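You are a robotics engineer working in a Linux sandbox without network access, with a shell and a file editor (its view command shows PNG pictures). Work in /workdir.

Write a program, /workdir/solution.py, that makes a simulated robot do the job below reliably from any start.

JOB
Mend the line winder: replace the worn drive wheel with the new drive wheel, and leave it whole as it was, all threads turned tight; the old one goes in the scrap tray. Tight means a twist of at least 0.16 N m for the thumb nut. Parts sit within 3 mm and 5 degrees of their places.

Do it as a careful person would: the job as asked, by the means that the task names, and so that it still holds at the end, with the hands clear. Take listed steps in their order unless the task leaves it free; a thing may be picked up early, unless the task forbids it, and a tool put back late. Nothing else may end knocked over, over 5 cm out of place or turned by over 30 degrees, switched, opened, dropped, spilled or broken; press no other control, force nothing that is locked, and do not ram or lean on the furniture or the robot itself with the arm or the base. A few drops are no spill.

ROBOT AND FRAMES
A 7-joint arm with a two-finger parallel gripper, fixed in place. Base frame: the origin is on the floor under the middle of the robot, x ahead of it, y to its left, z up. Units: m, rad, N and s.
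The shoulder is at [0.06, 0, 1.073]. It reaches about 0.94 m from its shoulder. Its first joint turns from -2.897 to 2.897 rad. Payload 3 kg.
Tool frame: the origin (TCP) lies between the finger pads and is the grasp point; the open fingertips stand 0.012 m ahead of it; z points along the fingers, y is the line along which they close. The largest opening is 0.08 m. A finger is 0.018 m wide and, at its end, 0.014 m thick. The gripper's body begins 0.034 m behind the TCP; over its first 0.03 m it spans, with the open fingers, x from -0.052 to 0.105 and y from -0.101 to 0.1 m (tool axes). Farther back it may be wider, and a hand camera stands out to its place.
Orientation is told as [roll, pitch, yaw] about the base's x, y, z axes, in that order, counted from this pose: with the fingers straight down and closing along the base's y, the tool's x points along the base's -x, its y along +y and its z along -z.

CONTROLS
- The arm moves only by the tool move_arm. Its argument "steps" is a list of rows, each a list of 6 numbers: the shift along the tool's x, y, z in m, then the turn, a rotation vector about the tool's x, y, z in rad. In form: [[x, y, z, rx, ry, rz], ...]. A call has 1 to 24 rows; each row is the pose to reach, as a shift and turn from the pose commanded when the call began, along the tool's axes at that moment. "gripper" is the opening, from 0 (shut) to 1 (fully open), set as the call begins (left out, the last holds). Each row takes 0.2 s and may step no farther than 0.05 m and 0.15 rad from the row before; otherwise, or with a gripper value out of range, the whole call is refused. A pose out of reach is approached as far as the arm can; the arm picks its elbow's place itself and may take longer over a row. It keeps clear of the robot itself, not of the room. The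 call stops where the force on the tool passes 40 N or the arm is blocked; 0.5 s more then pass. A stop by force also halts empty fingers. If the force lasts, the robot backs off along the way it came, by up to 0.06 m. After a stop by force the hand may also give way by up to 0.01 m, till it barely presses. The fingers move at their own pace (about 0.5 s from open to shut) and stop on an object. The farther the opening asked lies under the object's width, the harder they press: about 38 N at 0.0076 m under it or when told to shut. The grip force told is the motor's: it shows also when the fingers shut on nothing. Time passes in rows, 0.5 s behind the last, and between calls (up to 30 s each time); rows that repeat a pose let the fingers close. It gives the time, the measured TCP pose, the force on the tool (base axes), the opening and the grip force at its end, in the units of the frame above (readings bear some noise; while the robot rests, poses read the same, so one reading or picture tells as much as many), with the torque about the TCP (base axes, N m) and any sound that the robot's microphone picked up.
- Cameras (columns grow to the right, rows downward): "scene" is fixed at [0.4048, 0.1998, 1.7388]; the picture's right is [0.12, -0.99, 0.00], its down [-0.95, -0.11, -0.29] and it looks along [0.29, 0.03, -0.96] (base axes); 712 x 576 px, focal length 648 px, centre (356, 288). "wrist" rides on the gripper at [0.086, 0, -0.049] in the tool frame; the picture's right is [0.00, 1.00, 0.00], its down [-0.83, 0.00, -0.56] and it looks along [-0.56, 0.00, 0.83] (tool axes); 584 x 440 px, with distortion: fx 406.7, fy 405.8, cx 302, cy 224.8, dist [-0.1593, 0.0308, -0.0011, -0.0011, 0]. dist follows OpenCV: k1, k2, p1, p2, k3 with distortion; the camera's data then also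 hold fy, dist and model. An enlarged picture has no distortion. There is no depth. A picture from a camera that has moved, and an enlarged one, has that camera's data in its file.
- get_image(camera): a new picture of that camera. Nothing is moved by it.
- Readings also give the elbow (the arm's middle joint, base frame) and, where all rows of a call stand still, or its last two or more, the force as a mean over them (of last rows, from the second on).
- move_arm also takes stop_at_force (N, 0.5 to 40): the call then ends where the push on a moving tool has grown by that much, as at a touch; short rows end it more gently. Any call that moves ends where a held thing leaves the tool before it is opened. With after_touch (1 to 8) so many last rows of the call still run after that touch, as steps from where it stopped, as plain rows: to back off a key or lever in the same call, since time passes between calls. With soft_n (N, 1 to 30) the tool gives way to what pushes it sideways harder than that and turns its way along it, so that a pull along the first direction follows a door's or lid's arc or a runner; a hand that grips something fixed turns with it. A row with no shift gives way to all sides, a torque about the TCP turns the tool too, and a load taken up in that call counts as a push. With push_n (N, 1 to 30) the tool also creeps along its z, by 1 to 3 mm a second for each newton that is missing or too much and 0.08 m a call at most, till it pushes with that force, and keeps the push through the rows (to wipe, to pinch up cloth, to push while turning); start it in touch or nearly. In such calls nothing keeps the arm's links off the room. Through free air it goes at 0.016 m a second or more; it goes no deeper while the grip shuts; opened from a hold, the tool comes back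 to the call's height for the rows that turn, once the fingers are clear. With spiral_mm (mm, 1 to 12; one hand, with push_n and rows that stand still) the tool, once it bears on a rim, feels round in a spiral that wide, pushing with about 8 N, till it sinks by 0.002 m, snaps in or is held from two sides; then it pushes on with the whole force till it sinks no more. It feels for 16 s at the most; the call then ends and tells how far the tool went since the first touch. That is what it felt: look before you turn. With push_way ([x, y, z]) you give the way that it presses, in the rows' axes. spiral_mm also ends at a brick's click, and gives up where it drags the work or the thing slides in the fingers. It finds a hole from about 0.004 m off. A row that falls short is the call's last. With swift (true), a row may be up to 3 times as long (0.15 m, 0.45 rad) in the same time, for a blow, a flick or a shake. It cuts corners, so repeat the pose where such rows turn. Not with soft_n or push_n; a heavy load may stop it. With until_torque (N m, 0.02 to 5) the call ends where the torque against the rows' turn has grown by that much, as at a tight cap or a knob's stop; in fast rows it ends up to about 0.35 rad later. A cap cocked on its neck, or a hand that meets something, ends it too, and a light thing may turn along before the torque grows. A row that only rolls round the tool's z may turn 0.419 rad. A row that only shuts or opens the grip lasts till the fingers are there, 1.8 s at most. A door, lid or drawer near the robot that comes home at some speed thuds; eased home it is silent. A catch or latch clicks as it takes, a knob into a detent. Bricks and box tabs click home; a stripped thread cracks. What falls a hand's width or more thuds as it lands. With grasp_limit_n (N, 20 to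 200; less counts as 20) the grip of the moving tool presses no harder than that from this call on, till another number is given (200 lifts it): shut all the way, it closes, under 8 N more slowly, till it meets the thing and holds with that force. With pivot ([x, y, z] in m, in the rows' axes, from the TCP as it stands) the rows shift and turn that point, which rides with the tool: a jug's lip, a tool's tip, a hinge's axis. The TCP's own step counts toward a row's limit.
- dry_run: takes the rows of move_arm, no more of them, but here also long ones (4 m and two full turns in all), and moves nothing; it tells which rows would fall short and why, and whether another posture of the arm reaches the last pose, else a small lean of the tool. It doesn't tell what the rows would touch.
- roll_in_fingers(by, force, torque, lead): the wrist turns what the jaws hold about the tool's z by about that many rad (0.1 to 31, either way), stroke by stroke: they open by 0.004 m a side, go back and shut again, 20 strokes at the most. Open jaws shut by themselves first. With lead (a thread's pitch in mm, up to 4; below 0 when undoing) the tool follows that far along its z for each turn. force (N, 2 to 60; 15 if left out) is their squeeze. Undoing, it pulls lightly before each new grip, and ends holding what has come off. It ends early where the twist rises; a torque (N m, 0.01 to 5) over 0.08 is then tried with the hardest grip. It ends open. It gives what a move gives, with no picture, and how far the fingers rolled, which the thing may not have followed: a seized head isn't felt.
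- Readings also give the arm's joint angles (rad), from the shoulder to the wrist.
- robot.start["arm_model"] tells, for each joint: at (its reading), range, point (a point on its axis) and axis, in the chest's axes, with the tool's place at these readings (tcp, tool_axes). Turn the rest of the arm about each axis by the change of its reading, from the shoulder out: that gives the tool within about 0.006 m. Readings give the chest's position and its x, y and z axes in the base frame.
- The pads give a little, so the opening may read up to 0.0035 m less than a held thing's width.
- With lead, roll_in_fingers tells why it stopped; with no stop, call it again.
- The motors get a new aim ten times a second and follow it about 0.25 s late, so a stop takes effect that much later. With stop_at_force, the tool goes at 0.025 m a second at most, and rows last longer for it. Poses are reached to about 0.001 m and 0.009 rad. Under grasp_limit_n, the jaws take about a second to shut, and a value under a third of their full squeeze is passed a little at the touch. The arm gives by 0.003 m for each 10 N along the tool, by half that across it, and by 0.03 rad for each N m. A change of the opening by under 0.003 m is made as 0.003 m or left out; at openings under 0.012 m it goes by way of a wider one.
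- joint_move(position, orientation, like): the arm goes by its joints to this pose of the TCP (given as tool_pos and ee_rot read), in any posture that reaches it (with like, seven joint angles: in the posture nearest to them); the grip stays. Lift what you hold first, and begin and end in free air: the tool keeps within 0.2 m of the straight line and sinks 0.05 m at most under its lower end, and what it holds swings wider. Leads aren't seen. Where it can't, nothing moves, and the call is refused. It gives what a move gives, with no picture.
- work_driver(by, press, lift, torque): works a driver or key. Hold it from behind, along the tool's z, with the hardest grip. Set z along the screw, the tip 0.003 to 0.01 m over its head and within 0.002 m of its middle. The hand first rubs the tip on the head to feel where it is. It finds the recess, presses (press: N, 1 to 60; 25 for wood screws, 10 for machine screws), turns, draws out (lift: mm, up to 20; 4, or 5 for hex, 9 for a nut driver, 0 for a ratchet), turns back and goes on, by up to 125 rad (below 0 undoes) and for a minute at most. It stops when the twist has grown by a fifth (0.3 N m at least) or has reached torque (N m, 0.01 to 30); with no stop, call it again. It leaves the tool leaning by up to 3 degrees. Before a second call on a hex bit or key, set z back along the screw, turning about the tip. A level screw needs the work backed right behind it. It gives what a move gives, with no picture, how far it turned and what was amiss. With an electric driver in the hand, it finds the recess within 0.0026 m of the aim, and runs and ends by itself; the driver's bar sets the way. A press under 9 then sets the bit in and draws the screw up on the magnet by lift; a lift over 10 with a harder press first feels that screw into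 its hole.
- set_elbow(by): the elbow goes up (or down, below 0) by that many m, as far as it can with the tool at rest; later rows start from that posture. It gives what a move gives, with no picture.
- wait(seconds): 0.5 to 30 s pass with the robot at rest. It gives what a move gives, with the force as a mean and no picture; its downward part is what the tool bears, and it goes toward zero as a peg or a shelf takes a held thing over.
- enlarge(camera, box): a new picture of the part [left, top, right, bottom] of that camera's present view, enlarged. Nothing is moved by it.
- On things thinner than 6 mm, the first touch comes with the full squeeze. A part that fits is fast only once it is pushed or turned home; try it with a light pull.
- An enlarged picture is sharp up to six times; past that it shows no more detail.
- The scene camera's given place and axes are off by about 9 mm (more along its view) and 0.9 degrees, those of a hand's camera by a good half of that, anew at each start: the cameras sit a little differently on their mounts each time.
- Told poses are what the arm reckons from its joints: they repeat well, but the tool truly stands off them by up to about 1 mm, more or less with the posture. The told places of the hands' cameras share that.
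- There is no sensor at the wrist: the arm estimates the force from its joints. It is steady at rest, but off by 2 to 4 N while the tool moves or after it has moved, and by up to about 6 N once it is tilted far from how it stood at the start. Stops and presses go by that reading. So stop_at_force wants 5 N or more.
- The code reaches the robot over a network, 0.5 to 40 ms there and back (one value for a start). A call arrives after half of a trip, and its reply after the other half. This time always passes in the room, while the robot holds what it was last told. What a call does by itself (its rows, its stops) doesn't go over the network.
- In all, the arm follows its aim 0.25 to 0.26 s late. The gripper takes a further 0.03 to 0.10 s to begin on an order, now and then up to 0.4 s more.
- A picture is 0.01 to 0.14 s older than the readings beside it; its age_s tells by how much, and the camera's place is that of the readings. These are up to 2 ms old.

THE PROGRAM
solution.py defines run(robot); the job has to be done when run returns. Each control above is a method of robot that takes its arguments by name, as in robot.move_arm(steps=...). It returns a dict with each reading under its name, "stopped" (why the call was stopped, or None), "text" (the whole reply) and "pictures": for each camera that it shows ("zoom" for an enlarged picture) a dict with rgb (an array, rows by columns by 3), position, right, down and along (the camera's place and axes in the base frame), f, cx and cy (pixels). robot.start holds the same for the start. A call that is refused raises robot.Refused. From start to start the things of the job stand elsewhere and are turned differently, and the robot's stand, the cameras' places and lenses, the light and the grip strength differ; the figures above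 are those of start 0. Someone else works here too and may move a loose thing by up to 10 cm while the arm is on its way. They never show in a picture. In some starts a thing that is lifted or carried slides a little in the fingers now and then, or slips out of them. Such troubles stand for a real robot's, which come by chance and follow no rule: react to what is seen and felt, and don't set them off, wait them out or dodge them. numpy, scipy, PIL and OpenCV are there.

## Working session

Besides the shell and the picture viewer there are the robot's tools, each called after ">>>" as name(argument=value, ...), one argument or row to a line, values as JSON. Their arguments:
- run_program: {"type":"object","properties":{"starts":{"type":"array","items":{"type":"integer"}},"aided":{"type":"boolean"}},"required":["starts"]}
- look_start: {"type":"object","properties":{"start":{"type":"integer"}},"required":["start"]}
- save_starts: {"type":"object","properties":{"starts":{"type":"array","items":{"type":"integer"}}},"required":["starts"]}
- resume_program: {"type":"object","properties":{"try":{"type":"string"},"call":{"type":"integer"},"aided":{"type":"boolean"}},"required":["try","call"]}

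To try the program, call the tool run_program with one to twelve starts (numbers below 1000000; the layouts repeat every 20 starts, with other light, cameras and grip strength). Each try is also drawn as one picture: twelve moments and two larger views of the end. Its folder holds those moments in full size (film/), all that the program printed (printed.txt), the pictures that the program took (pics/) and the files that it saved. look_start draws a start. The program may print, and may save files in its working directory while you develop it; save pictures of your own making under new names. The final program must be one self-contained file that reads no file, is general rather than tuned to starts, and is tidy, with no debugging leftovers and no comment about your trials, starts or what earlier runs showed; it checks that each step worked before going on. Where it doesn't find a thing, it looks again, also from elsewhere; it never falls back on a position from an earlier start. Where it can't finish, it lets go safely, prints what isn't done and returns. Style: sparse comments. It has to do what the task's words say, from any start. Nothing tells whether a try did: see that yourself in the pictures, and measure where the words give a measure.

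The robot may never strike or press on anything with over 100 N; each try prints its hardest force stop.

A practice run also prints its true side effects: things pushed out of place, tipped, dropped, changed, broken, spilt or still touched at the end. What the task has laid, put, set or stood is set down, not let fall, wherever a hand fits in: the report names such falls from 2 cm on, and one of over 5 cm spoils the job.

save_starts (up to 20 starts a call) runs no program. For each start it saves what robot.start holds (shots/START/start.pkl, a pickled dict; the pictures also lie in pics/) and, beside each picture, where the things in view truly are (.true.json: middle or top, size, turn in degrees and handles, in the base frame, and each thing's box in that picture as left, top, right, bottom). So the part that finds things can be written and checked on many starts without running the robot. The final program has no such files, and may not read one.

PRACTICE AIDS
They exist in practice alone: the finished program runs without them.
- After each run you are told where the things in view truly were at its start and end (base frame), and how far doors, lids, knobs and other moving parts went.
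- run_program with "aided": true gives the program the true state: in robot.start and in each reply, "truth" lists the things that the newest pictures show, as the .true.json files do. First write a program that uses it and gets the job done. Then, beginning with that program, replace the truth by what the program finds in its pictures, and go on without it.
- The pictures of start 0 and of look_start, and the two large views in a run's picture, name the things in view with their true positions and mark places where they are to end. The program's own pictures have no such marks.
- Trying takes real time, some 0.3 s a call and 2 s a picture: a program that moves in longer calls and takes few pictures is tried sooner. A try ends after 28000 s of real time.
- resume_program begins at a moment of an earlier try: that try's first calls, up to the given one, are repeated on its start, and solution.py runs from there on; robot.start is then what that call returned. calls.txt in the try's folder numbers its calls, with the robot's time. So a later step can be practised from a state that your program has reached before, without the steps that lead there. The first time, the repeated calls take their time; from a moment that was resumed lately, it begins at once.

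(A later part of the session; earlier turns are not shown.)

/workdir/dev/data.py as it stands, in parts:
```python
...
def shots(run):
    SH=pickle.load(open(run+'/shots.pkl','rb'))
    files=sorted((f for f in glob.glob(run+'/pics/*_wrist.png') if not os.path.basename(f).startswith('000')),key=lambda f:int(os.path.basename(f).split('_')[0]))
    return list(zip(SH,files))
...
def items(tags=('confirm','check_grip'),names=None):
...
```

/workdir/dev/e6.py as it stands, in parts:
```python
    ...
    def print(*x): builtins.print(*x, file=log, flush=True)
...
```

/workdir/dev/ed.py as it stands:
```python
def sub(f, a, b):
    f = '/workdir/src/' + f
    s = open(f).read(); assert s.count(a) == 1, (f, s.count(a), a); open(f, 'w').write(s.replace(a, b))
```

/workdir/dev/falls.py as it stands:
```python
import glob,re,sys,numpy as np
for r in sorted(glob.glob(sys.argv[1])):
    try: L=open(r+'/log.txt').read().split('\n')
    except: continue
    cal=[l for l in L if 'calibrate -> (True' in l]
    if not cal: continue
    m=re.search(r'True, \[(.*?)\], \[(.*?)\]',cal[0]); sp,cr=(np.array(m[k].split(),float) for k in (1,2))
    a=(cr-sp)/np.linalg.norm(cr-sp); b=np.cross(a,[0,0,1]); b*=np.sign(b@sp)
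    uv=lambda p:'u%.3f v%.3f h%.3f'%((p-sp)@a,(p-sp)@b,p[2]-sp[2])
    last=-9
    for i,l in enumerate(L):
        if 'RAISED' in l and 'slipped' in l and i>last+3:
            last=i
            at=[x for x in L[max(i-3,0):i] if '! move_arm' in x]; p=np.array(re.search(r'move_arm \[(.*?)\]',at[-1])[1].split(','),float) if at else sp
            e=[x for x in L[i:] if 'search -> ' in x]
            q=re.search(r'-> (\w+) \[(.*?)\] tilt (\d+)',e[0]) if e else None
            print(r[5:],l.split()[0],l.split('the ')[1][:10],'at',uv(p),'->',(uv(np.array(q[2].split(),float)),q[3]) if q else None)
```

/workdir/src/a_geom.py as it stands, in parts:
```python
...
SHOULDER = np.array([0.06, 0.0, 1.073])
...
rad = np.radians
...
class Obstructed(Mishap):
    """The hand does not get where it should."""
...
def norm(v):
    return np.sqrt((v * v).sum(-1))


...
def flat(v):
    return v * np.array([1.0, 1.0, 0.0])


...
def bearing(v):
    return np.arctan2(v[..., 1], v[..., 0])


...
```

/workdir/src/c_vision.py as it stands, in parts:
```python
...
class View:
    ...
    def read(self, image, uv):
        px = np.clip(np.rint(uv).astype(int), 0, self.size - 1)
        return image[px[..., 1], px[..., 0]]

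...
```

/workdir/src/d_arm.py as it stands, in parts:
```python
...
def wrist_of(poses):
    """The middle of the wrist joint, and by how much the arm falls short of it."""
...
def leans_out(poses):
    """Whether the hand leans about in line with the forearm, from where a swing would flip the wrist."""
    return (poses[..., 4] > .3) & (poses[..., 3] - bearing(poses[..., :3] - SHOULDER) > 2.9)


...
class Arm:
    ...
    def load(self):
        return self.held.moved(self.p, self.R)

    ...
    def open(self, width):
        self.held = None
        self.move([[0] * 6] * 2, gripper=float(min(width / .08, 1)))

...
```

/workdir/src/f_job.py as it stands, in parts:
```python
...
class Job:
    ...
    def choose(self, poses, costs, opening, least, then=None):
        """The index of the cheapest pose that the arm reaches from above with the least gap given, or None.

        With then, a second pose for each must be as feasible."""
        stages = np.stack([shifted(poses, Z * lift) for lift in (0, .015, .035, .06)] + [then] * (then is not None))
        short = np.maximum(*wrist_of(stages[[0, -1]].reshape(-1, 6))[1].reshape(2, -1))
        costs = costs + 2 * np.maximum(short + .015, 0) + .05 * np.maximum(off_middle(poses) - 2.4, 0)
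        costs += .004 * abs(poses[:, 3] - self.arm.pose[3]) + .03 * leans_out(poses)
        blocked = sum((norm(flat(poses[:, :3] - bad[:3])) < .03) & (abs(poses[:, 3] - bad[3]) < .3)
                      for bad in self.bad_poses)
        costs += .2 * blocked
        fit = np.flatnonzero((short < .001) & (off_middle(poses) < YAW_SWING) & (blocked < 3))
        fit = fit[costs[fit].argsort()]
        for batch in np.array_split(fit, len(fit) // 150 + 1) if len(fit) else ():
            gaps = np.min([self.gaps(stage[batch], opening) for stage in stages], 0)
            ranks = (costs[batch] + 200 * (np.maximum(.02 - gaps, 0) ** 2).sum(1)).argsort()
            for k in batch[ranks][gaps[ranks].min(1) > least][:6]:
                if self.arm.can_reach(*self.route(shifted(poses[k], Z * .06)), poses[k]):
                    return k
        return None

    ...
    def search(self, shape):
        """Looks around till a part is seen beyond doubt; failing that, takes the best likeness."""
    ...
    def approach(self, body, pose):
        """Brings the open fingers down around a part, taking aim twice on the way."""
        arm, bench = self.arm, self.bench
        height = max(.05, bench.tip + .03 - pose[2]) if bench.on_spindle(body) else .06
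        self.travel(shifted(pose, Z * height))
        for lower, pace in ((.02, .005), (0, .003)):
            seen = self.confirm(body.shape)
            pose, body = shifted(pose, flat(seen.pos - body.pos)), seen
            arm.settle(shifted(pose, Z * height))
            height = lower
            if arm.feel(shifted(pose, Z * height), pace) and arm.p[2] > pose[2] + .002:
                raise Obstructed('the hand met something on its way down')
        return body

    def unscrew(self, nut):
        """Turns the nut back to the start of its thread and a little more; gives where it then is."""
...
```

```bash
cd /workdir; python3 dev/falls.py 'runs/01[0-9]*' ; python3 dev/falls.py 'runs/02[034]*'; echo; grep -n -B12 -A6 "fingers missed" runs/024_start251/log.txt | cut -c1-200; grep -n -B6 -A8 "RAISED Obstructed" runs/024_start241/log.txt | cut -c1-220
```

```text
012_start104 485 thumb nut  at u0.000 v0.000 h0.000 -> ('u-0.091 v0.047 h0.007', '0')
012_start16 554 thumb nut  at u-0.071 v-0.091 h0.095 -> ('u-0.099 v-0.095 h0.007', '0')
014_start128 509 thumb nut  at u-0.100 v-0.047 h0.117 -> ('u-0.101 v-0.047 h0.007', '0')
014_start135 564 thumb nut  at u-0.140 v-0.117 h0.095 -> ('u-0.139 v-0.127 h0.007', '0')
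014_start138 260 thumb nut  at u0.000 v0.000 h0.000 -> ('u-0.001 v-0.001 h0.132', '2')
015_start142 281 thumb nut  at u-0.071 v-0.091 h0.086 -> ('u-0.070 v-0.089 h0.007', '0')
015_start142 334 thumb nut  at u-0.037 v-0.129 h0.087 -> ('u-0.051 v-0.122 h0.007', '0')
015_start142 379 thumb nut  at u-0.053 v-0.124 h0.087 -> ('u-0.052 v-0.122 h0.007', '0')
015_start144 335 thumb nut  at u-0.039 v-0.135 h0.107 -> ('u-0.046 v-0.131 h0.015', '90')
015_start144 389 thumb nut  at u-0.059 v-0.093 h0.098 -> ('u-0.083 v-0.044 h0.007', '180')
015_start144 507 thumb nut  at u-0.083 v-0.015 h0.120 -> ('u-0.132 v-0.010 h0.007', '0')
015_start145 356 thumb nut  at u-0.091 v-0.051 h0.122 -> ('u-0.113 v-0.058 h0.007', '180')
015_start145 466 thumb nut  at u-0.082 v-0.087 h0.098 -> ('u-0.041 v-0.156 h0.007', '180')
015_start145 505 thumb nut  at u-0.060 v-0.130 h0.050 -> ('u-0.034 v-0.149 h0.007', '180')
018_start149 406 thumb nut  at u-0.023 v0.044 h0.122 -> ('u0.023 v0.113 h0.007', '180')
018_start152 524 thumb nut  at u-0.170 v-0.088 h0.117 -> ('u-0.171 v-0.088 h0.007', '0')
019_start159 425 worn drive at u0.000 v-0.000 h0.111 -> ('u0.001 v-0.000 h0.044', '2')
020_start166 408 worn drive at u-0.001 v-0.001 h0.153 -> ('u0.000 v-0.000 h0.043', '0')
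020_start170 396 worn drive at u-0.001 v0.000 h0.098 -> ('u-0.001 v-0.001 h0.042', '2')
023_start224 414 worn drive at u0.002 v-0.001 h0.160 -> ('u0.000 v0.000 h0.042', '1')
024_start245 344 worn drive at u-0.002 v-0.000 h0.094 -> ('u-0.001 v-0.000 h0.043', '1')
024_start250 337 worn drive at u-0.002 v-0.001 h0.158 -> ('u-0.000 v-0.000 h0.043', '1')
024_start256 252 thumb nut  at u-0.070 v-0.091 h0.043 -> ('u-0.071 v-0.090 h0.007', '0')
024_start259 247 thumb nut  at u-0.072 v-0.056 h0.163 -> ('u-0.208 v-0.005 h0.015', '90')

56-  379 #132    match -> (0.8355, new [0.8561 0.1072 0.7530] tilt 0 err[0.1 0.2 -0.0] ttilt 0)
57-  384 #136    match -> (0.8024, new [0.8564 0.1075 0.7772] tilt 0 err[0.4 -0.5 -0.8] ttilt 0)
58-  384 #136  thread_on
59-  392 #140    match -> (0.7909, new [0.7391 0.2304 0.9056] tilt 0 err[0.1 -0.6 -0.4] ttilt 0)
60-  404 #146    ! move_arm [0.7378, 0.2299, 0.8021] [0.0, 0.747, 2.792] F [-3.6, 0.7, -0.7] T [-0.16, -0.28, 0.32] w 0.0227 ["stopped in row 9: the force on the tool changed by as much as was asked; 
61-  406 #147    ! move_arm [0.7379, 0.2302, 0.8021] [0.0, 0.747, 2.792] F [-3.8, 1.2, -0.4] T [-0.24, -0.25, 0.26] w 0.0227 ["stopped in row 3: the force on the tool changed by as much as was asked; 
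62-  406 #147    lower -> -0.0003
63-  409 #150    match -> (0.8942, new [0.7396 0.2298 0.7830] tilt 0 err[0.6 -0.2 -0.0] ttilt 0)
64-  409 #150  pick wound [0.6687 0.1447 0.7650] tilt 0 err[0.7 -0.3 -0.0] ttilt 0
65-  409 #151    plan_grip -> ([0.667 0.144 0.773 3.534 0.750 0.000], 0.0435, 0.0655, True)
66-  416 #155    match -> (0.7898, wound [0.6689 0.1446 0.7650] tilt 0 err[0.9 -0.4 -0.0] ttilt 0)
67-  421 #159    match -> (0.8470, wound [0.6689 0.1446 0.7650] tilt 0 err[0.9 -0.4 -0.0] ttilt 0)
68:  427 #164  pick RAISED Mishap the fingers missed the wound spool
69-  427 #164  back_off
70-  428 #165  search wound spool
71-  431 #168    candidates -> ((0.8484, wound [0.6693 0.1442 0.7647] tilt 1 err[0.3 0.2 -0.3] ttilt 0), (0.4900, wound [0.7418 0.2317 0.7847] tilt 3 err[72.8 87.7 19.7] ttilt 0), (0.1956, wound [0.85
72-  431 #168    examine wound [0.6693 0.1442 0.7647] tilt 1 err[0.3 0.2 -0.3] ttilt 0
73-  435 #170      Q5 [0.408, 0.417, -0.216, 2.115, -2.354, 0.094, -0.565]
74-  438 #174      match -> (0.8543, wound [0.6689 0.1444 0.7648] tilt 180 err[-0.1 0.4 -0.2] ttilt 0)
61-  409 #149    ! move_arm [0.7023, 0.2649, 0.804] [-0.007, 0.74, 2.793] F [-1.4, 0.1, 1.0] T [-0.11, 0.02, 0.19] w 0.0229 ["stopped in row 3: the force on the tool changed by as much as was asked; the commanded pose no
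62-  409 #149    lower -> -0.0000
63-  413 #152    match -> (0.8708, new [0.7033 0.2648 0.7836] tilt 0 err[0.3 -0.2 0.6] ttilt 0)
64-  413 #152  pick wound [0.6334 0.1810 0.7656] tilt 0 err[0.4 0.0 0.6] ttilt 0
65-  413 #153    plan_grip -> ([0.632 0.180 0.774 3.534 0.750 0.000], 0.0435, 0.0655, True)
66-  420 #157    match -> (0.8414, wound [0.6332 0.1809 0.7656] tilt 0 err[0.2 -0.1 0.6] ttilt 0)
67:  423 #160  pick RAISED Obstructed the arm fell short
68-  423 #160  back_off
69-  424 #161  search wound spool
70-  428 #164    candidates -> ((0.8186, wound [0.6335 0.1809 0.7650] tilt 1 err[0.5 -0.1 -0.0] ttilt 0), (0.4673, wound [0.7055 0.2666 0.7858] tilt 4 err[72.5 85.6 20.8] ttilt 0), (0.4243, wound [0.4890 0.4676 0.7660] t
71-  428 #164    examine wound [0.6335 0.1809 0.7650] tilt 1 err[0.5 -0.1 -0.0] ttilt 0
72-  433 #170      match -> (0.8353, wound [0.6331 0.1813 0.7651] tilt 0 err[0.1 0.3 0.1] ttilt 0)
73-  433 #170    examine -> (0.8348, wound [0.6331 0.1813 0.7656] tilt 0 err[0.1 0.3 0.6] ttilt 0)
74-  433 #170  search -> wound [0.6331 0.1813 0.7656] tilt 0 err[0.1 0.3 0.6] ttilt 0
75-  433 #170  pick wound [0.6331 0.1813 0.7656] tilt 0 err[0.1 0.3 0.6] ttilt 0
```

```bash
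cd /workdir; n=$(grep -n "slipped" runs/024_start259/log.txt | head -1 | cut -d: -f1); sed -n "$((n-14)),$((n+22))p" runs/024_start259/log.txt | cut -c1-220
```

```text
   34 #21    calibrate -> (True, [0.810 0.229 0.741], [0.735 0.303 0.741])
   34 #21    find_tray -> True
   34 #21    candidates -> ((0.9374, new [0.9071 0.1475 0.7535] tilt 0 err[0.1 -0.5 0.5] ttilt 0), (0.9349, new [0.9066 0.1477 0.7526] tilt 4 err[-0.4 -0.3 -0.4] ttilt 0), (0.9338, new [0.9067 0.1476 0.7526] tilt 3 err[-
   34 #21  pick thumb [0.8096 0.2295 0.8658] tilt 0 err[-0.4 -0.5 0.8] ttilt 0
   34 #22    plan_grip -> ([0.810 0.229 0.873 1.047 0.000 0.000], 0.0290, 0.0510, True)
   44 #25    match -> (0.7801, thumb [0.8095 0.2297 0.8658] tilt 0 err[-0.5 -0.3 0.8] ttilt 0)
   47 #29    match -> (0.7266, thumb [0.8097 0.2301 0.8658] tilt 0 err[-0.3 0.1 0.8] ttilt 0)
  118 #33    ! roll_in_fingers [0.8093, 0.2297, 0.876] [0.002, 0.002, -2.609] F [1.1, 0.5, -1.2] T [-0.03, 0.15, 0.13] w 0.0456 ['fingers rolled: -15.184', 'strokes: 6']
  195 #36    ! roll_in_fingers [0.8093, 0.2298, 0.8793] [0.013, -0.003, -2.433] F [0.4, -1.5, -1.0] T [0.11, -0.05, -0.08] w 0.0447 ['fingers rolled: -15.882', 'strokes: 6']
  240 #39    ! roll_in_fingers [0.8094, 0.2304, 0.8858] [0.002, -0.01, -2.438] F [0.7, -1.0, -2.9] T [0.16, 0.13, -0.06] w 0.0288 ['fingers rolled: -9.425', 'strokes: 4', 'stopped: it has come off its thread and is still
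  241 #40    GRIP 36.0
  243 #42    match -> (0.6310, thumb [0.8099 0.2300 0.8977] tilt 0 err[0.9 -0.0 1.7] ttilt 0)
  243 #42  park
  246 #44    ! move_arm [0.8215, 0.1385, 0.9041] [-0.002, -0.014, 2.707] F [-0.5, -0.9, 0.3] T [0.02, -0.01, 0.22] w 0.0 ['stopped in row 12: the held thing left the tool; the commanded pose is now the measured one']
  247 #45  park RAISED Slipped the thumb nut slipped from the fingers
  247 #45  back_off
  248 #46  search thumb nut
  251 #49    candidates -> ((0.8343, thumb [0.9522 0.0802 0.7553] tilt 90 err[0.2 0.2 0.3] ttilt 90), (0.0627, thumb [0.8093 0.2287 0.8663] tilt 0 err[-142.7 148.7 111.3] ttilt 90))
  251 #49    examine thumb [0.9522 0.0802 0.7553] tilt 90 err[0.2 0.2 0.3] ttilt 90
  263 #56      match -> (0.6747, thumb [0.9547 0.0799 0.7540] tilt 91 err[2.7 -0.1 -1.0] ttilt 90)
  263 #56    examine -> (0.6658, thumb [0.9545 0.0799 0.7558] tilt 90 err[2.5 -0.1 0.8] ttilt 90)
  263 #56  search -> thumb [0.9545 0.0799 0.7558] tilt 90 err[2.5 -0.1 0.8] ttilt 90
  263 #56  pick thumb [0.9545 0.0799 0.7558] tilt 90 err[2.5 -0.1 0.8] ttilt 90
  263 #56    plan_grip RAISED Cramped the thumb nut lies where the hand cannot take it
  263 #56  pick RAISED Cramped the thumb nut lies where the hand cannot take it
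  263 #56  back_off
  265 #57  search thumb nut
  274 #61    candidates -> ((0.8841, thumb [0.9524 0.0799 0.7557] tilt 89 err[0.4 -0.1 0.7] ttilt 90), (0.8786, thumb [0.9524 0.0799 0.7557] tilt 89 err[0.4 -0.1 0.7] ttilt 90), (0.3367, thumb [1.0843 -0.0825 0.7557] til
  274 #61    examine thumb [0.9524 0.0799 0.7557] tilt 89 err[0.4 -0.1 0.7] ttilt 90
  287 #68      match -> (0.7471, thumb [0.9523 0.0799 0.7555] tilt 89 err[0.3 -0.1 0.5] ttilt 90)
  287 #68    examine -> (0.7456, thumb [0.9523 0.0799 0.7558] tilt 90 err[0.3 -0.1 0.8] ttilt 90)
  287 #68  search -> thumb [0.9523 0.0799 0.7558] tilt 90 err[0.3 -0.1 0.8] ttilt 90
  287 #68  pick thumb [0.9523 0.0799 0.7558] tilt 90 err[0.3 -0.1 0.8] ttilt 90
  287 #68    plan_grip RAISED Cramped the thumb nut lies where the hand cannot take it
  287 #68  pick RAISED Cramped the thumb nut lies where the hand cannot take it
  287 #68  pick clamp [0.8096 0.2295 0.8528] tilt 0 err[-0.4 -0.5 0.8] ttilt 0
  287 #69    plan_grip -> ([0.810 0.229 0.860 0.000 0.000 0.000], 0.0365, 0.0585, True)
```

```bash
cd /workdir; sed -n 150,166p runs/024_start251/calls.txt | cut -c1-260; echo; sed -n 152,162p runs/024_start241/calls.txt | cut -c1-260; python3 - <<'E'
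import pickle
for r,a,b in (('251',150,166),('241',152,164)):
    for s in pickle.load(open(f'runs/024_start{r}/shots.pkl','rb')):
        if a<=s['call']<=b: print(r,s['call'],s['tag'],s['pose'].round(4),s['w'])
E
grep -h "plan_grip -> " runs/024*/log.txt runs/020*/log.txt | grep "0.750" | awk '{print $8, $12}' | sort | uniq -c | sort -k3,3 -k2,2n | awk '{printf "%s×%s(%s) ", $1,$2,$3}'
```

```text
150 409.0 s get_image
151 409.2 s dry_run
152 410.3 s move_arm
153 413.4 s move_arm
154 416.4 s move_arm
155 416.4 s get_image
156 417.4 s move_arm
157 418.4 s move_arm
158 420.7 s move_arm
159 420.7 s get_image
160 421.7 s move_arm
161 422.6 s move_arm
162 424.4 s move_arm
163 425.7 s move_arm
164 426.8 s move_arm
165 427.9 s move_arm
166 428.1 s dry_run

152 412.9 s get_image
153 413.1 s dry_run
154 414.2 s move_arm
155 417.4 s move_arm
156 420.3 s move_arm
157 420.4 s get_image
158 421.4 s move_arm
159 422.4 s move_arm
160 423.3 s move_arm
161 424.2 s move_arm
162 424.4 s dry_run
251 150 confirm [0.7375 0.2304 0.9037 2.792  0.747  0.    ] 0.0448
251 155 confirm [ 6.6750e-01  1.4500e-01  8.3370e-01  3.5322e+00  7.5400e-01 -3.0000e-03] 0.0658
251 159 confirm [ 0.6679  0.1446  0.793   3.5302  0.752  -0.004 ] 0.0658
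241 152 confirm [ 0.7022  0.2654  0.9045  2.793   0.74   -0.007 ] 0.0448
241 157 confirm [ 0.6324  0.1806  0.8351  3.5302  0.747  -0.009 ] 0.0659
241 164 glance [6.0360e-01 1.8590e-01 9.8650e-01 3.1432e+00 5.2500e-01 2.0000e-03] 0.0659
4×-1.571(0.0450,) 12×-1.440(0.0450,) 4×-1.047(0.0450,) 1×-0.785(0.0450,) 6×-0.654(0.0450,) 3×-0.524(0.0450,) 3×1.833(0.0450,) 2×1.963(0.0450,) 1×2.487(0.0450,) 7×2.880(0.0450,) 2×3.011(0.0450,) 2×3.403(0.0450,) 1×3.665(0.0450,) 1×-1.702(0.0655,) 6×-1.571(0.0655,) 2×-1.440(0.0655,) 1×-1.309(0.0655,) 4×-1.178(0.0655,) 1×1.047(0.0655,) 1×1.309(0.0655,) 1×1.571(0.0655,) 1×1.702(0.0655,) 2×1.833(0.0655,) 3×1.963(0.0655,) 2×2.094(0.0655,) 2×2.225(0.0655,) 2×2.356(0.0655,) 5×2.487(0.0655,) 3×2.618(0.0655,) 1×2.749(0.0655,) 2×3.011(0.0655,) 2×3.142(0.0655,) 1×3.403(0.0655,) 6×3.534(0.0655,) 1×3.665(0.0655,) 1×3.796(0.0655,) 
```

```bash
cd /workdir; cat > solution.py <<'E'
def run(robot):
    s = robot.start
    print(s['tool_pos'], s['ee_rot'], s['joint angles'], s['grip_width'], s['contact_force'])
    robot.get_image(camera='wrist')
    r = robot.move_arm(steps=[[0]*6]*3, gripper=0)
    print(r['tool_pos'], r['ee_rot'], r['joint angles'], r['grip_width'], r['contact_force'], r['stopped'])
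    robot.get_image(camera='wrist')
    print([j['range'] for j in robot.start['arm_model']['joints']] if 'arm_model' in robot.start else '')
E
```

```text
(no output)
```

>>> resume_program(
  try="024_start251",
  call=162,
  aided=true,
)

```text
start 251: the program crashed; ended at 426 s after 3 calls; force stops 0; side effects: lw spool is still touched; picture: runs/025_start251/film.png
truly, at the start (base frame, m): new drive wheel middle [0.856, 0.107, 0.753], turned 142.0 degrees; wound spool middle [0.739, 0.23, 0.821], turned -45.0 degrees; clamp disc middle [0.739, 0.23, 0.852], turned -45.0 degrees; thumb nut middle [0.739, 0.23, 0.865], turned -45.0 degrees; worn drive wheel middle [0.739, 0.23, 0.783], turned -45.0 degrees; scrap top [0.502, 0.424, 0.744], turned -45.0 degrees
truly, at the end (base frame, m): new drive wheel middle [0.739, 0.23, 0.783], turned 107.0 degrees; wound spool middle [0.669, 0.144, 0.765], turned 107.0 degrees; clamp disc middle [0.824, 0.188, 0.746], turned -57.0 degrees; thumb nut middle [0.767, 0.131, 0.747], turned -10.0 degrees; worn drive wheel middle [0.503, 0.425, 0.757], turned -20.0 degrees; scrap top [0.502, 0.424, 0.744], turned -45.0 degrees; scrap tray middle [0.502, 0.424, 0.752], turned -45.0 degrees; leaflet middle [0.788, 0.499, 0.873], turned -46.0 degrees
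truly, parts that move: brown mailer left inner wall turns from 90 (shut) to 0 (open) degrees: -0 at the start, -0 to -0 on the way, -0 at the end; brown mailer left wall top turns from 90 (shut) to 0 (open) degrees: -0 at the start, -0 to -0 on the way, -0 at the end; brown mailer left outer wall turns from 90 (shut) to 0 (open) degrees: -0 at the start, -0 to -0 on the way, -0 at the end; brown mailer left back ear turns from 90 (shut) to 0 (open) degrees: 0 at the start, 0 to 0 on the way, 0 at the end; brown mailer left front ear turns from 90 (shut) to 0 (open) degrees: -0 at the start, -0 to -0 on the way, -0 at the end
[0.6681, 0.144, 0.7796] [-0.004, 0.752, -2.754] [-0.101, 0.813, 0.307, 2.211, -0.047, -0.574, -3.454] 0.0658 [-2.0, -1.1, -1.4]
[0.668, 0.1439, 0.7795] [-0.004, 0.752, -2.754] [-0.101, 0.813, 0.305, 2.211, -0.047, -0.574, -3.454] 0.0479 [-2.1, -1.1, -1.1] None
Traceback (most recent call last):
  File "solution.py", line 8, in run
    print([j['range'] for j in robot.start['arm_model']['joints']] if 'arm_model' in robot.start else '')
                               ~~~~~~~~~~~~~~~~~~~~~~~~^^^^^^^^^^
KeyError: 'joints'
```

```bash
cd /workdir; python3 - <<'E'
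import pickle,glob,re
import numpy as np
s=pickle.load(open('shots/0/start.pkl','rb'))
m=s['arm_model']; print({k:(v if not isinstance(v,list) or len(v)<4 else '...') for k,v in m.items()} if isinstance(m,dict) else type(m))
print(str(m)[:1500])
src=''.join(open(f).read() for f in sorted(glob.glob('src/*.py'))); exec(src)
def fore(p):
    w=wrist_of(p)[0]-SHOULDER; d=norm(w); a,b=.3266,.3928
    return np.arccos(w[2]/d)+np.arccos(np.clip((b*b+d*d-a*a)/(2*b*d),-1,1))+rad(12.1)
for r in (.55,.6,.625,.65,.68,.7,.75):
    print(r,[round(float(np.pi-.75-fore(np.array([.06+r,0,z,np.pi,.75,0]))),2) for z in (.76,.773,.78,.80,.9)])
for f in sorted(glob.glob('runs/02[04]*/log.txt')):
    for l in open(f):
        m=re.search(r'plan_grip -> \(\[(.*?)\]',l)
        if m:
            p=np.array(m[1].split(),float)
            if p[4]>.3 and p[3]-bearing(p[:3]-SHOULDER)>2.6: print(f[5:17],'r %.3f z %.3f rel %.2f'%(norm(flat(p[:3]-SHOULDER)),p[2],p[3]-bearing(p[:3]-SHOULDER)))
E
```

```text
{'at': '...', 'range': '...', 'point': '...', 'axis': '...', 'slides': '...', 'tcp': [0.3992, 0.0952, 0.0572], 'tool_axes': [[-1.0, 0.0005, 0.0003], [0.0005, 1.0, 0.0007], [-0.0003, 0.0007, -1.0]]}
{'at': [0.23876, -0.65415, 0.0288, 2.5302, 0.0192, 1.26554, 0.25639], 'range': [[-2.86234, 2.86234], [-1.72788, 1.72788], [-2.86234, 2.86234], [0.10472, 3.03687], [-2.86234, 2.86234], [-0.57596, 3.12414], [-3.64774, 2.07694]], 'point': [[0.06, 0.0, 0.0], [0.06, 0.0, 0.0], [-0.1268, -0.0455, 0.2508], [-0.0638, -0.0277, 0.301], [0.3141, 0.0728, 0.2642], [0.3141, 0.0728, 0.2642], [0.3992, 0.0952, 0.1572]], 'axis': [[0.0, 0.0, 1.0], [-0.2364, 0.9717, 0.0], [-0.5912, -0.1438, 0.7936], [-0.2586, 0.9658, -0.0175], [0.9227, 0.2415, -0.3006], [-0.253, 0.9675, 0.0007], [-0.0003, 0.0007, -1.0]], 'slides': [False,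 False, False, False, False, False, False], 'tcp': [0.3992, 0.0952, 0.0572], 'tool_axes': [[-1.0, 0.0005, 0.0003], [0.0005, 1.0, 0.0007], [-0.0003, 0.0007, -1.0]]}
0.55 [-0.8, -0.78, -0.77, -0.74, -0.52]
0.6 [-0.68, -0.67, -0.66, -0.63, -0.44]
0.625 [-0.63, -0.61, -0.6, -0.57, -0.4]
0.65 [-0.57, -0.55, -0.55, -0.52, -0.35]
0.68 [-0.5, -0.49, -0.48, -0.45, -0.3]
0.7 [-0.45, -0.44, -0.43, -0.41, -0.26]
0.75 [-0.33, -0.32, -0.31, -0.29, -0.16]
020_start159 r 0.858 z 0.773 rel 3.49
020_start161 r 0.695 z 0.830 rel 2.75
020_start162 r 0.821 z 0.773 rel 2.89
020_start164 r 0.654 z 0.830 rel 2.82
020_start166 r 0.878 z 0.773 rel 3.45
020_start166 r 0.820 z 0.773 rel 2.64
020_start175 r 0.849 z 0.774 rel 2.81
024_start224 r 0.654 z 0.830 rel 2.82
024_start224 r 0.654 z 0.803 rel 2.69
024_start224 r 0.678 z 0.773 rel 3.03
024_start224 r 0.560 z 0.774 rel 3.44
024_start240 r 0.842 z 0.774 rel 3.50
024_start241 r 0.695 z 0.830 rel 2.75
024_start241 r 0.765 z 0.773 rel 2.81
024_start241 r 0.600 z 0.774 rel 3.23
024_start247 r 0.867 z 0.772 rel 2.79
024_start251 r 0.802 z 0.772 rel 3.27
024_start251 r 0.624 z 0.773 rel 3.30
024_start251 r 0.625 z 0.773 rel 3.30
024_start254 r 0.715 z 0.773 rel 2.84
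024_start254 r 0.585 z 0.774 rel 3.23
```

```bash
cd /workdir; python3 - <<'E'
exec(open('dev/ed.py').read())
sub('f_job.py', '''        costs += .004 * abs(poses[:, 3] - self.arm.pose[3]) + .03 * leans_out(poses)
''', '''        near = np.maximum(.7 - norm(flat(poses[:, :3] - SHOULDER)), 0)      # there the wrist cannot bend far back
        costs += .004 * abs(poses[:, 3] - self.arm.pose[3]) + (.03 + 1.5 * near) * leans_out(poses)
''')
sub('f_job.py', '''                raise Obstructed('the hand met something on its way down')
''', '''                raise Obstructed('the hand met something on its way down')
        if arm.p[2] > pose[2] + .004:
            raise Obstructed('the arm fell short')
''')
E
awk 'length>122{print FILENAME": "FNR}' src/*.py; cat src/*.py dev/trace.py > solution.py
```

```text
(no output)
```

>>> run_program(
  starts=[241,251,262,264,266,269,272,273,274,275,277,278],
  aided=true,
)

```text
start 241: the program ran to its end; ended at 713 s after 252 calls; force stops 0; side effects: none; picture: runs/026_start241/film.png
truly, at the start (base frame, m): new drive wheel middle [0.825, 0.054, 0.753], turned 24.0 degrees; wound spool middle [0.704, 0.265, 0.821], turned -45.0 degrees; clamp disc middle [0.704, 0.265, 0.852], turned -45.0 degrees; thumb nut middle [0.704, 0.265, 0.865], turned -45.0 degrees; worn drive wheel middle [0.704, 0.265, 0.783], turned -45.0 degrees; scrap top [0.467, 0.46, 0.744], turned -45.0 degrees; scrap tray middle [0.467, 0.46, 0.752], turned -45.0 degrees
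truly, at the end (base frame, m): new drive wheel middle [0.704, 0.265, 0.783], turned -154.0 degrees; wound spool middle [0.704, 0.265, 0.821], turned 76.0 degrees; clamp disc middle [0.703, 0.265, 0.852], turned -8.0 degrees; thumb nut middle [0.704, 0.265, 0.865], turned -50.0 degrees; worn drive wheel middle [0.466, 0.459, 0.757], turned -70.0 degrees; leaflet middle [0.799, 0.429, 0.873], turned -44.0 degrees; scrap tray middle [0.467, 0.46, 0.752], turned -45.0 degrees
The line winder is mended.

start 251: the program ran to its end; ended at 713 s after 249 calls; force stops 0; side effects: none; picture: runs/026_start251/film.png
truly, at the start (base frame, m): new drive wheel middle [0.856, 0.107, 0.753], turned 142.0 degrees; wound spool middle [0.739, 0.23, 0.821], turned -45.0 degrees; clamp disc middle [0.739, 0.23, 0.852], turned -45.0 degrees; thumb nut middle [0.739, 0.23, 0.865], turned -45.0 degrees; worn drive wheel middle [0.739, 0.23, 0.783], turned -45.0 degrees; scrap top [0.502, 0.424, 0.744], turned -45.0 degrees
truly, at the end (base frame, m): new drive wheel middle [0.739, 0.229, 0.783], turned 107.0 degrees; wound spool middle [0.739, 0.23, 0.821], turned 135.0 degrees; clamp disc middle [0.739, 0.229, 0.852], turned -54.0 degrees; thumb nut middle [0.739, 0.23, 0.865], turned -103.0 degrees; worn drive wheel middle [0.502, 0.425, 0.757], turned -20.0 degrees; scrap top [0.502, 0.424, 0.744], turned -45.0 degrees; leaflet middle [0.788, 0.499, 0.873], turned -46.0 degrees; scrap tray middle [0.502, 0.424, 0.752], turned -45.0 degrees
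The line winder is mended.

start 262: the program ran to its end; ended at 685 s after 245 calls; force stops 0; side effects: none; picture: runs/026_start262/film.png
truly, at the start (base frame, m): new drive wheel middle [0.876, 0.098, 0.753], turned 3.0 degrees; wound spool middle [0.81, 0.23, 0.821], turned -45.0 degrees; clamp disc middle [0.81, 0.23, 0.852], turned -45.0 degrees; thumb nut middle [0.81, 0.23, 0.865], turned -45.0 degrees; worn drive wheel middle [0.81, 0.23, 0.783], turned -45.0 degrees; scrap top [0.573, 0.424, 0.744], turned -45.0 degrees
truly, at the end (base frame, m): new drive wheel middle [0.81, 0.23, 0.783], turned -10.0 degrees; wound spool middle [0.809, 0.23, 0.821], turned 14.0 degrees; clamp disc middle [0.81, 0.23, 0.852], turned -107.0 degrees; thumb nut middle [0.81, 0.23, 0.865], turned -11.0 degrees; worn drive wheel middle [0.572, 0.424, 0.757], turned -70.0 degrees; scrap top [0.573, 0.424, 0.744], turned -45.0 degrees; leaflet middle [0.921, 0.492, 0.873], turned -51.0 degrees; scrap tray middle [0.573, 0.424, 0.752], turned -45.0 degrees
The line winder is mended.

start 264: the program ran to its end; ended at 714 s after 263 calls; force stops 0; side effects: none; picture: runs/026_start264/film.png
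truly, at the start (base frame, m): new drive wheel middle [0.739, -0.014, 0.753], turned 135.0 degrees; wound spool middle [0.704, 0.124, 0.821], turned -45.0 degrees; clamp disc middle [0.704, 0.124, 0.852], turned -45.0 degrees; thumb nut middle [0.704, 0.124, 0.865], turned -45.0 degrees; worn drive wheel middle [0.704, 0.124, 0.783], turned -45.0 degrees; scrap top [0.467, 0.318, 0.744], turned -45.0 degrees
truly, at the end (base frame, m): new drive wheel middle [0.704, 0.124, 0.783], turned -70.0 degrees; wound spool middle [0.704, 0.123, 0.821], turned 91.0 degrees; clamp disc middle [0.704, 0.124, 0.852], turned -2.0 degrees; thumb nut middle [0.704, 0.124, 0.865], turned -58.0 degrees; leaflet middle [0.849, 0.362, 0.873], turned -42.0 degrees; scrap tray middle [0.467, 0.318, 0.752], turned -45.0 degrees
truly, parts that move: brown mailer left inner wall turns from 90 (shut) to 0 (open) degrees: -0 at the start, -0 to -0 on the way, -0 at the end
Trying again: the wound spool is not where it was.
The line winder is mended.

start 266: the program ran to its end; ended at 710 s after 244 calls; force stops 0; side effects: none; picture: runs/026_start266/film.png
truly, at the start (base frame, m): new drive wheel middle [0.811, -0.008, 0.753], turned -60.0 degrees; wound spool middle [0.81, 0.159, 0.821], turned -45.0 degrees; clamp disc middle [0.81, 0.159, 0.852], turned -45.0 degrees; thumb nut middle [0.81, 0.159, 0.865], turned -45.0 degrees; worn drive wheel middle [0.81, 0.159, 0.783], turned -45.0 degrees; scrap top [0.573, 0.354, 0.744], turned -45.0 degrees
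truly, at the end (base frame, m): new drive wheel middle [0.809, 0.159, 0.783], turned -70.0 degrees; wound spool middle [0.809, 0.159, 0.821], turned -12.0 degrees; clamp disc middle [0.81, 0.159, 0.852], turned -89.0 degrees; thumb nut middle [0.81, 0.159, 0.865], turned 90.0 degrees; worn drive wheel middle [0.573, 0.353, 0.757], turned -20.0 degrees; scrap top [0.573, 0.354, 0.744], turned -45.0 degrees; leaflet middle [0.914, 0.483, 0.873], turned -52.0 degrees; scrap tray middle [0.573, 0.354, 0.752], turned -45.0 degrees
truly, parts that move: brown mailer left inner wall turns from 90 (shut) to 0 (open) degrees: -0 at the start, -0 to -0 on the way, -0 at the end; brown mailer left wall top turns from 90 (shut) to 0 (open) degrees: -0 at the start, -0 to -0 on the way, -0 at the end; brown mailer left outer wall turns from 90 (shut) to 0 (open) degrees: -0 at the start, -0 to -0 on the way, -0 at the end; brown mailer left back ear turns from 90 (shut) to 0 (open) degrees: 0 at the start, 0 to 0 on the way, 0 at the end
The line winder is mended.

start 269: the program ran to its end; ended at 812 s after 323 calls; force stops 0; side effects: none; picture: runs/026_start269/film.png
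truly, at the start (base frame, m): new drive wheel middle [0.706, 0.045, 0.753], turned 13.0 degrees; wound spool middle [0.704, 0.194, 0.821], turned -45.0 degrees; clamp disc middle [0.704, 0.194, 0.852], turned -45.0 degrees; thumb nut middle [0.704, 0.194, 0.865], turned -45.0 degrees; worn drive wheel middle [0.704, 0.194, 0.783], turned -45.0 degrees; scrap top [0.467, 0.389, 0.744], turned -45.0 degrees
truly, at the end (base frame, m): new drive wheel middle [0.704, 0.194, 0.783], turned 170.0 degrees; wound spool middle [0.704, 0.195, 0.821], turned -82.0 degrees; clamp disc middle [0.704, 0.195, 0.852], turned 6.0 degrees; thumb nut middle [0.704, 0.194, 0.865], turned -36.0 degrees; worn drive wheel middle [0.466, 0.389, 0.757], turned -70.0 degrees; scrap top [0.467, 0.389, 0.744], turned -45.0 degrees; leaflet middle [0.913, 0.471, 0.873], turned -37.0 degrees; scrap tray middle [0.467, 0.389, 0.752], turned -45.0 degrees
truly, parts that move: brown mailer left inner wall turns from 90 (shut) to 0 (open) degrees: -0 at the start, -0 to -0 on the way, -0 at the end; brown mailer left wall top turns from 90 (shut) to 0 (open) degrees: -0 at the start, -0 to -0 on the way, -0 at the end; brown mailer left outer wall turns from 90 (shut) to 0 (open) degrees: -0 at the start, -0 to -0 on the way, -0 at the end; brown mailer left back ear turns from 90 (shut) to 0 (open) degrees: 0 at the start, 0 to 0 on the way, 0 at the end; brown mailer left lid wing turns from 90 (shut) to 0 (open) degrees: 0 at the start, 0 to 0 on the way, 0 at the end
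Trying again: the wound spool slipped from the fingers.
Trying again: the thumb nut slipped from the fingers.
The line winder is mended.

start 272: the program ran to its end; ended at 722 s after 247 calls; force stops 0; side effects: none; picture: runs/026_start272/film.png
truly, at the start (base frame, m): new drive wheel middle [0.687, 0.102, 0.753], turned -167.0 degrees; wound spool middle [0.739, 0.23, 0.821], turned -45.0 degrees; clamp disc middle [0.739, 0.23, 0.852], turned -45.0 degrees; thumb nut middle [0.739, 0.23, 0.865], turned -45.0 degrees; worn drive wheel middle [0.739, 0.23, 0.783], turned -45.0 degrees; scrap top [0.502, 0.424, 0.744], turned -45.0 degrees; scrap tray middle [0.502, 0.424, 0.752], turned -45.0 degrees
truly, at the end (base frame, m): new drive wheel middle [0.739, 0.23, 0.783], turned -41.0 degrees; wound spool middle [0.739, 0.229, 0.821], turned -40.0 degrees; clamp disc middle [0.738, 0.23, 0.852], turned -32.0 degrees; thumb nut middle [0.739, 0.23, 0.865], turned 9.0 degrees; worn drive wheel middle [0.502, 0.425, 0.757], turned -63.0 degrees; scrap top [0.502, 0.424, 0.744], turned -45.0 degrees; leaflet middle [0.838, 0.572, 0.873], turned -64.0 degrees; scrap tray middle [0.502, 0.424, 0.752], turned -45.0 degrees
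The line winder is mended.

start 273: the program ran to its end; ended at 751 s after 266 calls; force stops 0; side effects: none; picture: runs/026_start273/film.png
truly, at the start (base frame, m): new drive wheel middle [0.858, 0.21, 0.753], turned -130.0 degrees; wound spool middle [0.739, 0.23, 0.821], turned -45.0 degrees; clamp disc middle [0.739, 0.23, 0.852], turned -45.0 degrees; thumb nut middle [0.739, 0.23, 0.865], turned -45.0 degrees; worn drive wheel middle [0.739, 0.23, 0.783], turned -45.0 degrees; scrap top [0.502, 0.424, 0.744], turned -45.0 degrees
truly, at the end (base frame, m): new drive wheel middle [0.739, 0.23, 0.783], turned -18.0 degrees; wound spool middle [0.739, 0.23, 0.821], turned 33.0 degrees; clamp disc middle [0.739, 0.23, 0.852], turned -127.0 degrees; thumb nut middle [0.739, 0.23, 0.865], turned 139.0 degrees; worn drive wheel middle [0.502, 0.425, 0.757], turned -20.0 degrees; scrap top [0.502, 0.424, 0.744], turned -45.0 degrees; leaflet middle [0.903, 0.447, 0.873], turned -55.0 degrees; scrap tray middle [0.502, 0.424, 0.752], turned -45.0 degrees
The line winder is mended.

start 274: the program ran to its end; ended at 697 s after 247 calls; force stops 0; side effects: none; picture: runs/026_start274/film.png
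truly, at the start (base frame, m): new drive wheel middle [0.776, 0.028, 0.753], turned 34.0 degrees; wound spool middle [0.704, 0.194, 0.821], turned -45.0 degrees; clamp disc middle [0.704, 0.194, 0.852], turned -45.0 degrees; thumb nut middle [0.704, 0.194, 0.865], turned -45.0 degrees; worn drive wheel middle [0.704, 0.194, 0.783], turned -45.0 degrees; scrap top [0.467, 0.389, 0.744], turned -45.0 degrees; scrap tray middle [0.467, 0.389, 0.752], turned -45.0 degrees
truly, at the end (base frame, m): new drive wheel middle [0.704, 0.194, 0.783], turned 59.0 degrees; wound spool middle [0.704, 0.194, 0.821], turned 104.0 degrees; clamp disc middle [0.704, 0.195, 0.852], turned -57.0 degrees; thumb nut middle [0.704, 0.194, 0.865], turned 144.0 degrees; worn drive wheel middle [0.467, 0.389, 0.757], turned -48.0 degrees; scrap top [0.467, 0.389, 0.744], turned -45.0 degrees; leaflet middle [0.807, 0.412, 0.873], turned -29.0 degrees; scrap tray middle [0.467, 0.389, 0.752], turned -45.0 degrees
truly, parts that move: brown mailer left inner wall turns from 90 (shut) to 0 (open) degrees: -0 at the start, -0 to -0 on the way, -0 at the end; brown mailer left wall top turns from 90 (shut) to 0 (open) degrees: -0 at the start, -0 to -0 on the way, -0 at the end; brown mailer left outer wall turns from 90 (shut) to 0 (open) degrees: -0 at the start, -0 to -0 on the way, -0 at the end; brown mailer left back ear turns from 90 (shut) to 0 (open) degrees: 0 at the start, 0 to 0 on the way, 0 at the end
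The line winder is mended.

start 275: the program ran to its end; ended at 742 s after 246 calls; force stops 0; side effects: none; picture: runs/026_start275/film.png
truly, at the start (base frame, m): new drive wheel middle [0.751, -0.02, 0.753], turned 119.0 degrees; wound spool middle [0.81, 0.088, 0.821], turned -45.0 degrees; clamp disc middle [0.81, 0.088, 0.852], turned -45.0 degrees; thumb nut middle [0.81, 0.088, 0.865], turned -45.0 degrees; worn drive wheel middle [0.81, 0.088, 0.783], turned -45.0 degrees; scrap top [0.573, 0.283, 0.744], turned -45.0 degrees; scrap tray middle [0.573, 0.283, 0.752], turned -45.0 degrees
truly, at the end (base frame, m): new drive wheel middle [0.809, 0.088, 0.783], turned 128.0 degrees; wound spool middle [0.81, 0.088, 0.821], turned 2.0 degrees; clamp disc middle [0.81, 0.089, 0.852], turned 25.0 degrees; thumb nut middle [0.81, 0.088, 0.865], turned 5.0 degrees; worn drive wheel middle [0.574, 0.285, 0.757], turned -20.0 degrees; scrap top [0.573, 0.283, 0.744], turned -45.0 degrees; leaflet middle [0.865, 0.343, 0.873], turned -53.0 degrees; scrap tray middle [0.573, 0.283, 0.752], turned -45.0 degrees
truly, parts that move: brown mailer left inner wall turns from 90 (shut) to 0 (open) degrees: -0 at the start, -0 to -0 on the way, -0 at the end; brown mailer left wall top turns from 90 (shut) to 0 (open) degrees: -0 at the start, -0 to -0 on the way, -0 at the end; brown mailer left outer wall turns from 90 (shut) to 0 (open) degrees: -0 at the start, -0 to -0 on the way, -0 at the end; brown mailer left front ear turns from 90 (shut) to 0 (open) degrees: -0 at the start, -0 to -0 on the way, -0 at the end; brown mailer left back ear turns from 90 (shut) to 0 (open) degrees: 0 at the start, 0 to 0 on the way, 0 at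 the end
The line winder is mended.

start 277: the program ran to its end; ended at 697 s after 243 calls; force stops 0; side effects: none; picture: runs/026_start277/film.png
truly, at the start (base frame, m): new drive wheel middle [0.684, 0.12, 0.753], turned 175.0 degrees; wound spool middle [0.704, 0.265, 0.821], turned -45.0 degrees; clamp disc middle [0.704, 0.265, 0.852], turned -45.0 degrees; thumb nut middle [0.704, 0.265, 0.865], turned -45.0 degrees; worn drive wheel middle [0.704, 0.265, 0.783], turned -45.0 degrees; scrap top [0.467, 0.46, 0.744], turned -45.0 degrees
truly, at the end (base frame, m): new drive wheel middle [0.704, 0.265, 0.783], turned -33.0 degrees; wound spool middle [0.703, 0.265, 0.821], turned -35.0 degrees; clamp disc middle [0.703, 0.265, 0.852], turned -35.0 degrees; thumb nut middle [0.704, 0.265, 0.865], turned -28.0 degrees; worn drive wheel middle [0.465, 0.458, 0.757], turned -62.0 degrees; scrap top [0.467, 0.46, 0.744], turned -45.0 degrees; leaflet middle [0.806, 0.471, 0.873], turned -33.0 degrees; scrap tray middle [0.467, 0.46, 0.752], turned -45.0 degrees
truly, parts that move: brown mailer left inner wall turns from 90 (shut) to 0 (open) degrees: -0 at the start, -0 to -0 on the way, -0 at the end
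The line winder is mended.

start 278: the program ran to its end; ended at 689 s after 246 calls; force stops 0; side effects: none; picture: runs/026_start278/film.png
truly, at the start (base frame, m): new drive wheel middle [0.664, -0.01, 0.753], turned 140.0 degrees; wound spool middle [0.704, 0.124, 0.821], turned -45.0 degrees; clamp disc middle [0.704, 0.124, 0.852], turned -45.0 degrees; thumb nut middle [0.704, 0.124, 0.865], turned -45.0 degrees; worn drive wheel middle [0.704, 0.124, 0.783], turned -45.0 degrees; scrap top [0.467, 0.318, 0.744], turned -45.0 degrees
truly, at the end (base frame, m): new drive wheel middle [0.704, 0.124, 0.783], turned -42.0 degrees; wound spool middle [0.703, 0.124, 0.821], turned 10.0 degrees; clamp disc middle [0.704, 0.124, 0.852], turned -95.0 degrees; thumb nut middle [0.704, 0.124, 0.865], turned -3.0 degrees; worn drive wheel middle [0.467, 0.318, 0.757], turned -27.0 degrees; scrap top [0.467, 0.318, 0.744], turned -45.0 degrees; leaflet middle [0.773, 0.37, 0.873], turned -49.0 degrees; scrap tray middle [0.467, 0.318, 0.752], turned -45.0 degrees
truly, parts that move: brown mailer left inner wall turns from 90 (shut) to 0 (open) degrees: -0 at the start, -0 to -0 on the way, -0 at the end; brown mailer left wall top turns from 90 (shut) to 0 (open) degrees: -0 at the start, -0 to -0 on the way, -0 at the end; brown mailer left outer wall turns from 90 (shut) to 0 (open) degrees: -0 at the start, -0 to -0 on the way, -0 at the end; brown mailer left back ear turns from 90 (shut) to 0 (open) degrees: 0 at the start, 0 to 0 on the way, 0 at the end; brown mailer left front ear turns from 90 (shut) to 0 (open) degrees: -0 at the start, -0 to -0 on the way, -0 at the end; brown mailer left lid wing turns from 90 (shut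) to 0 (open) degrees: 0 at the start, 0 to 0 on the way, 0 at the end
The line winder is mended.
```

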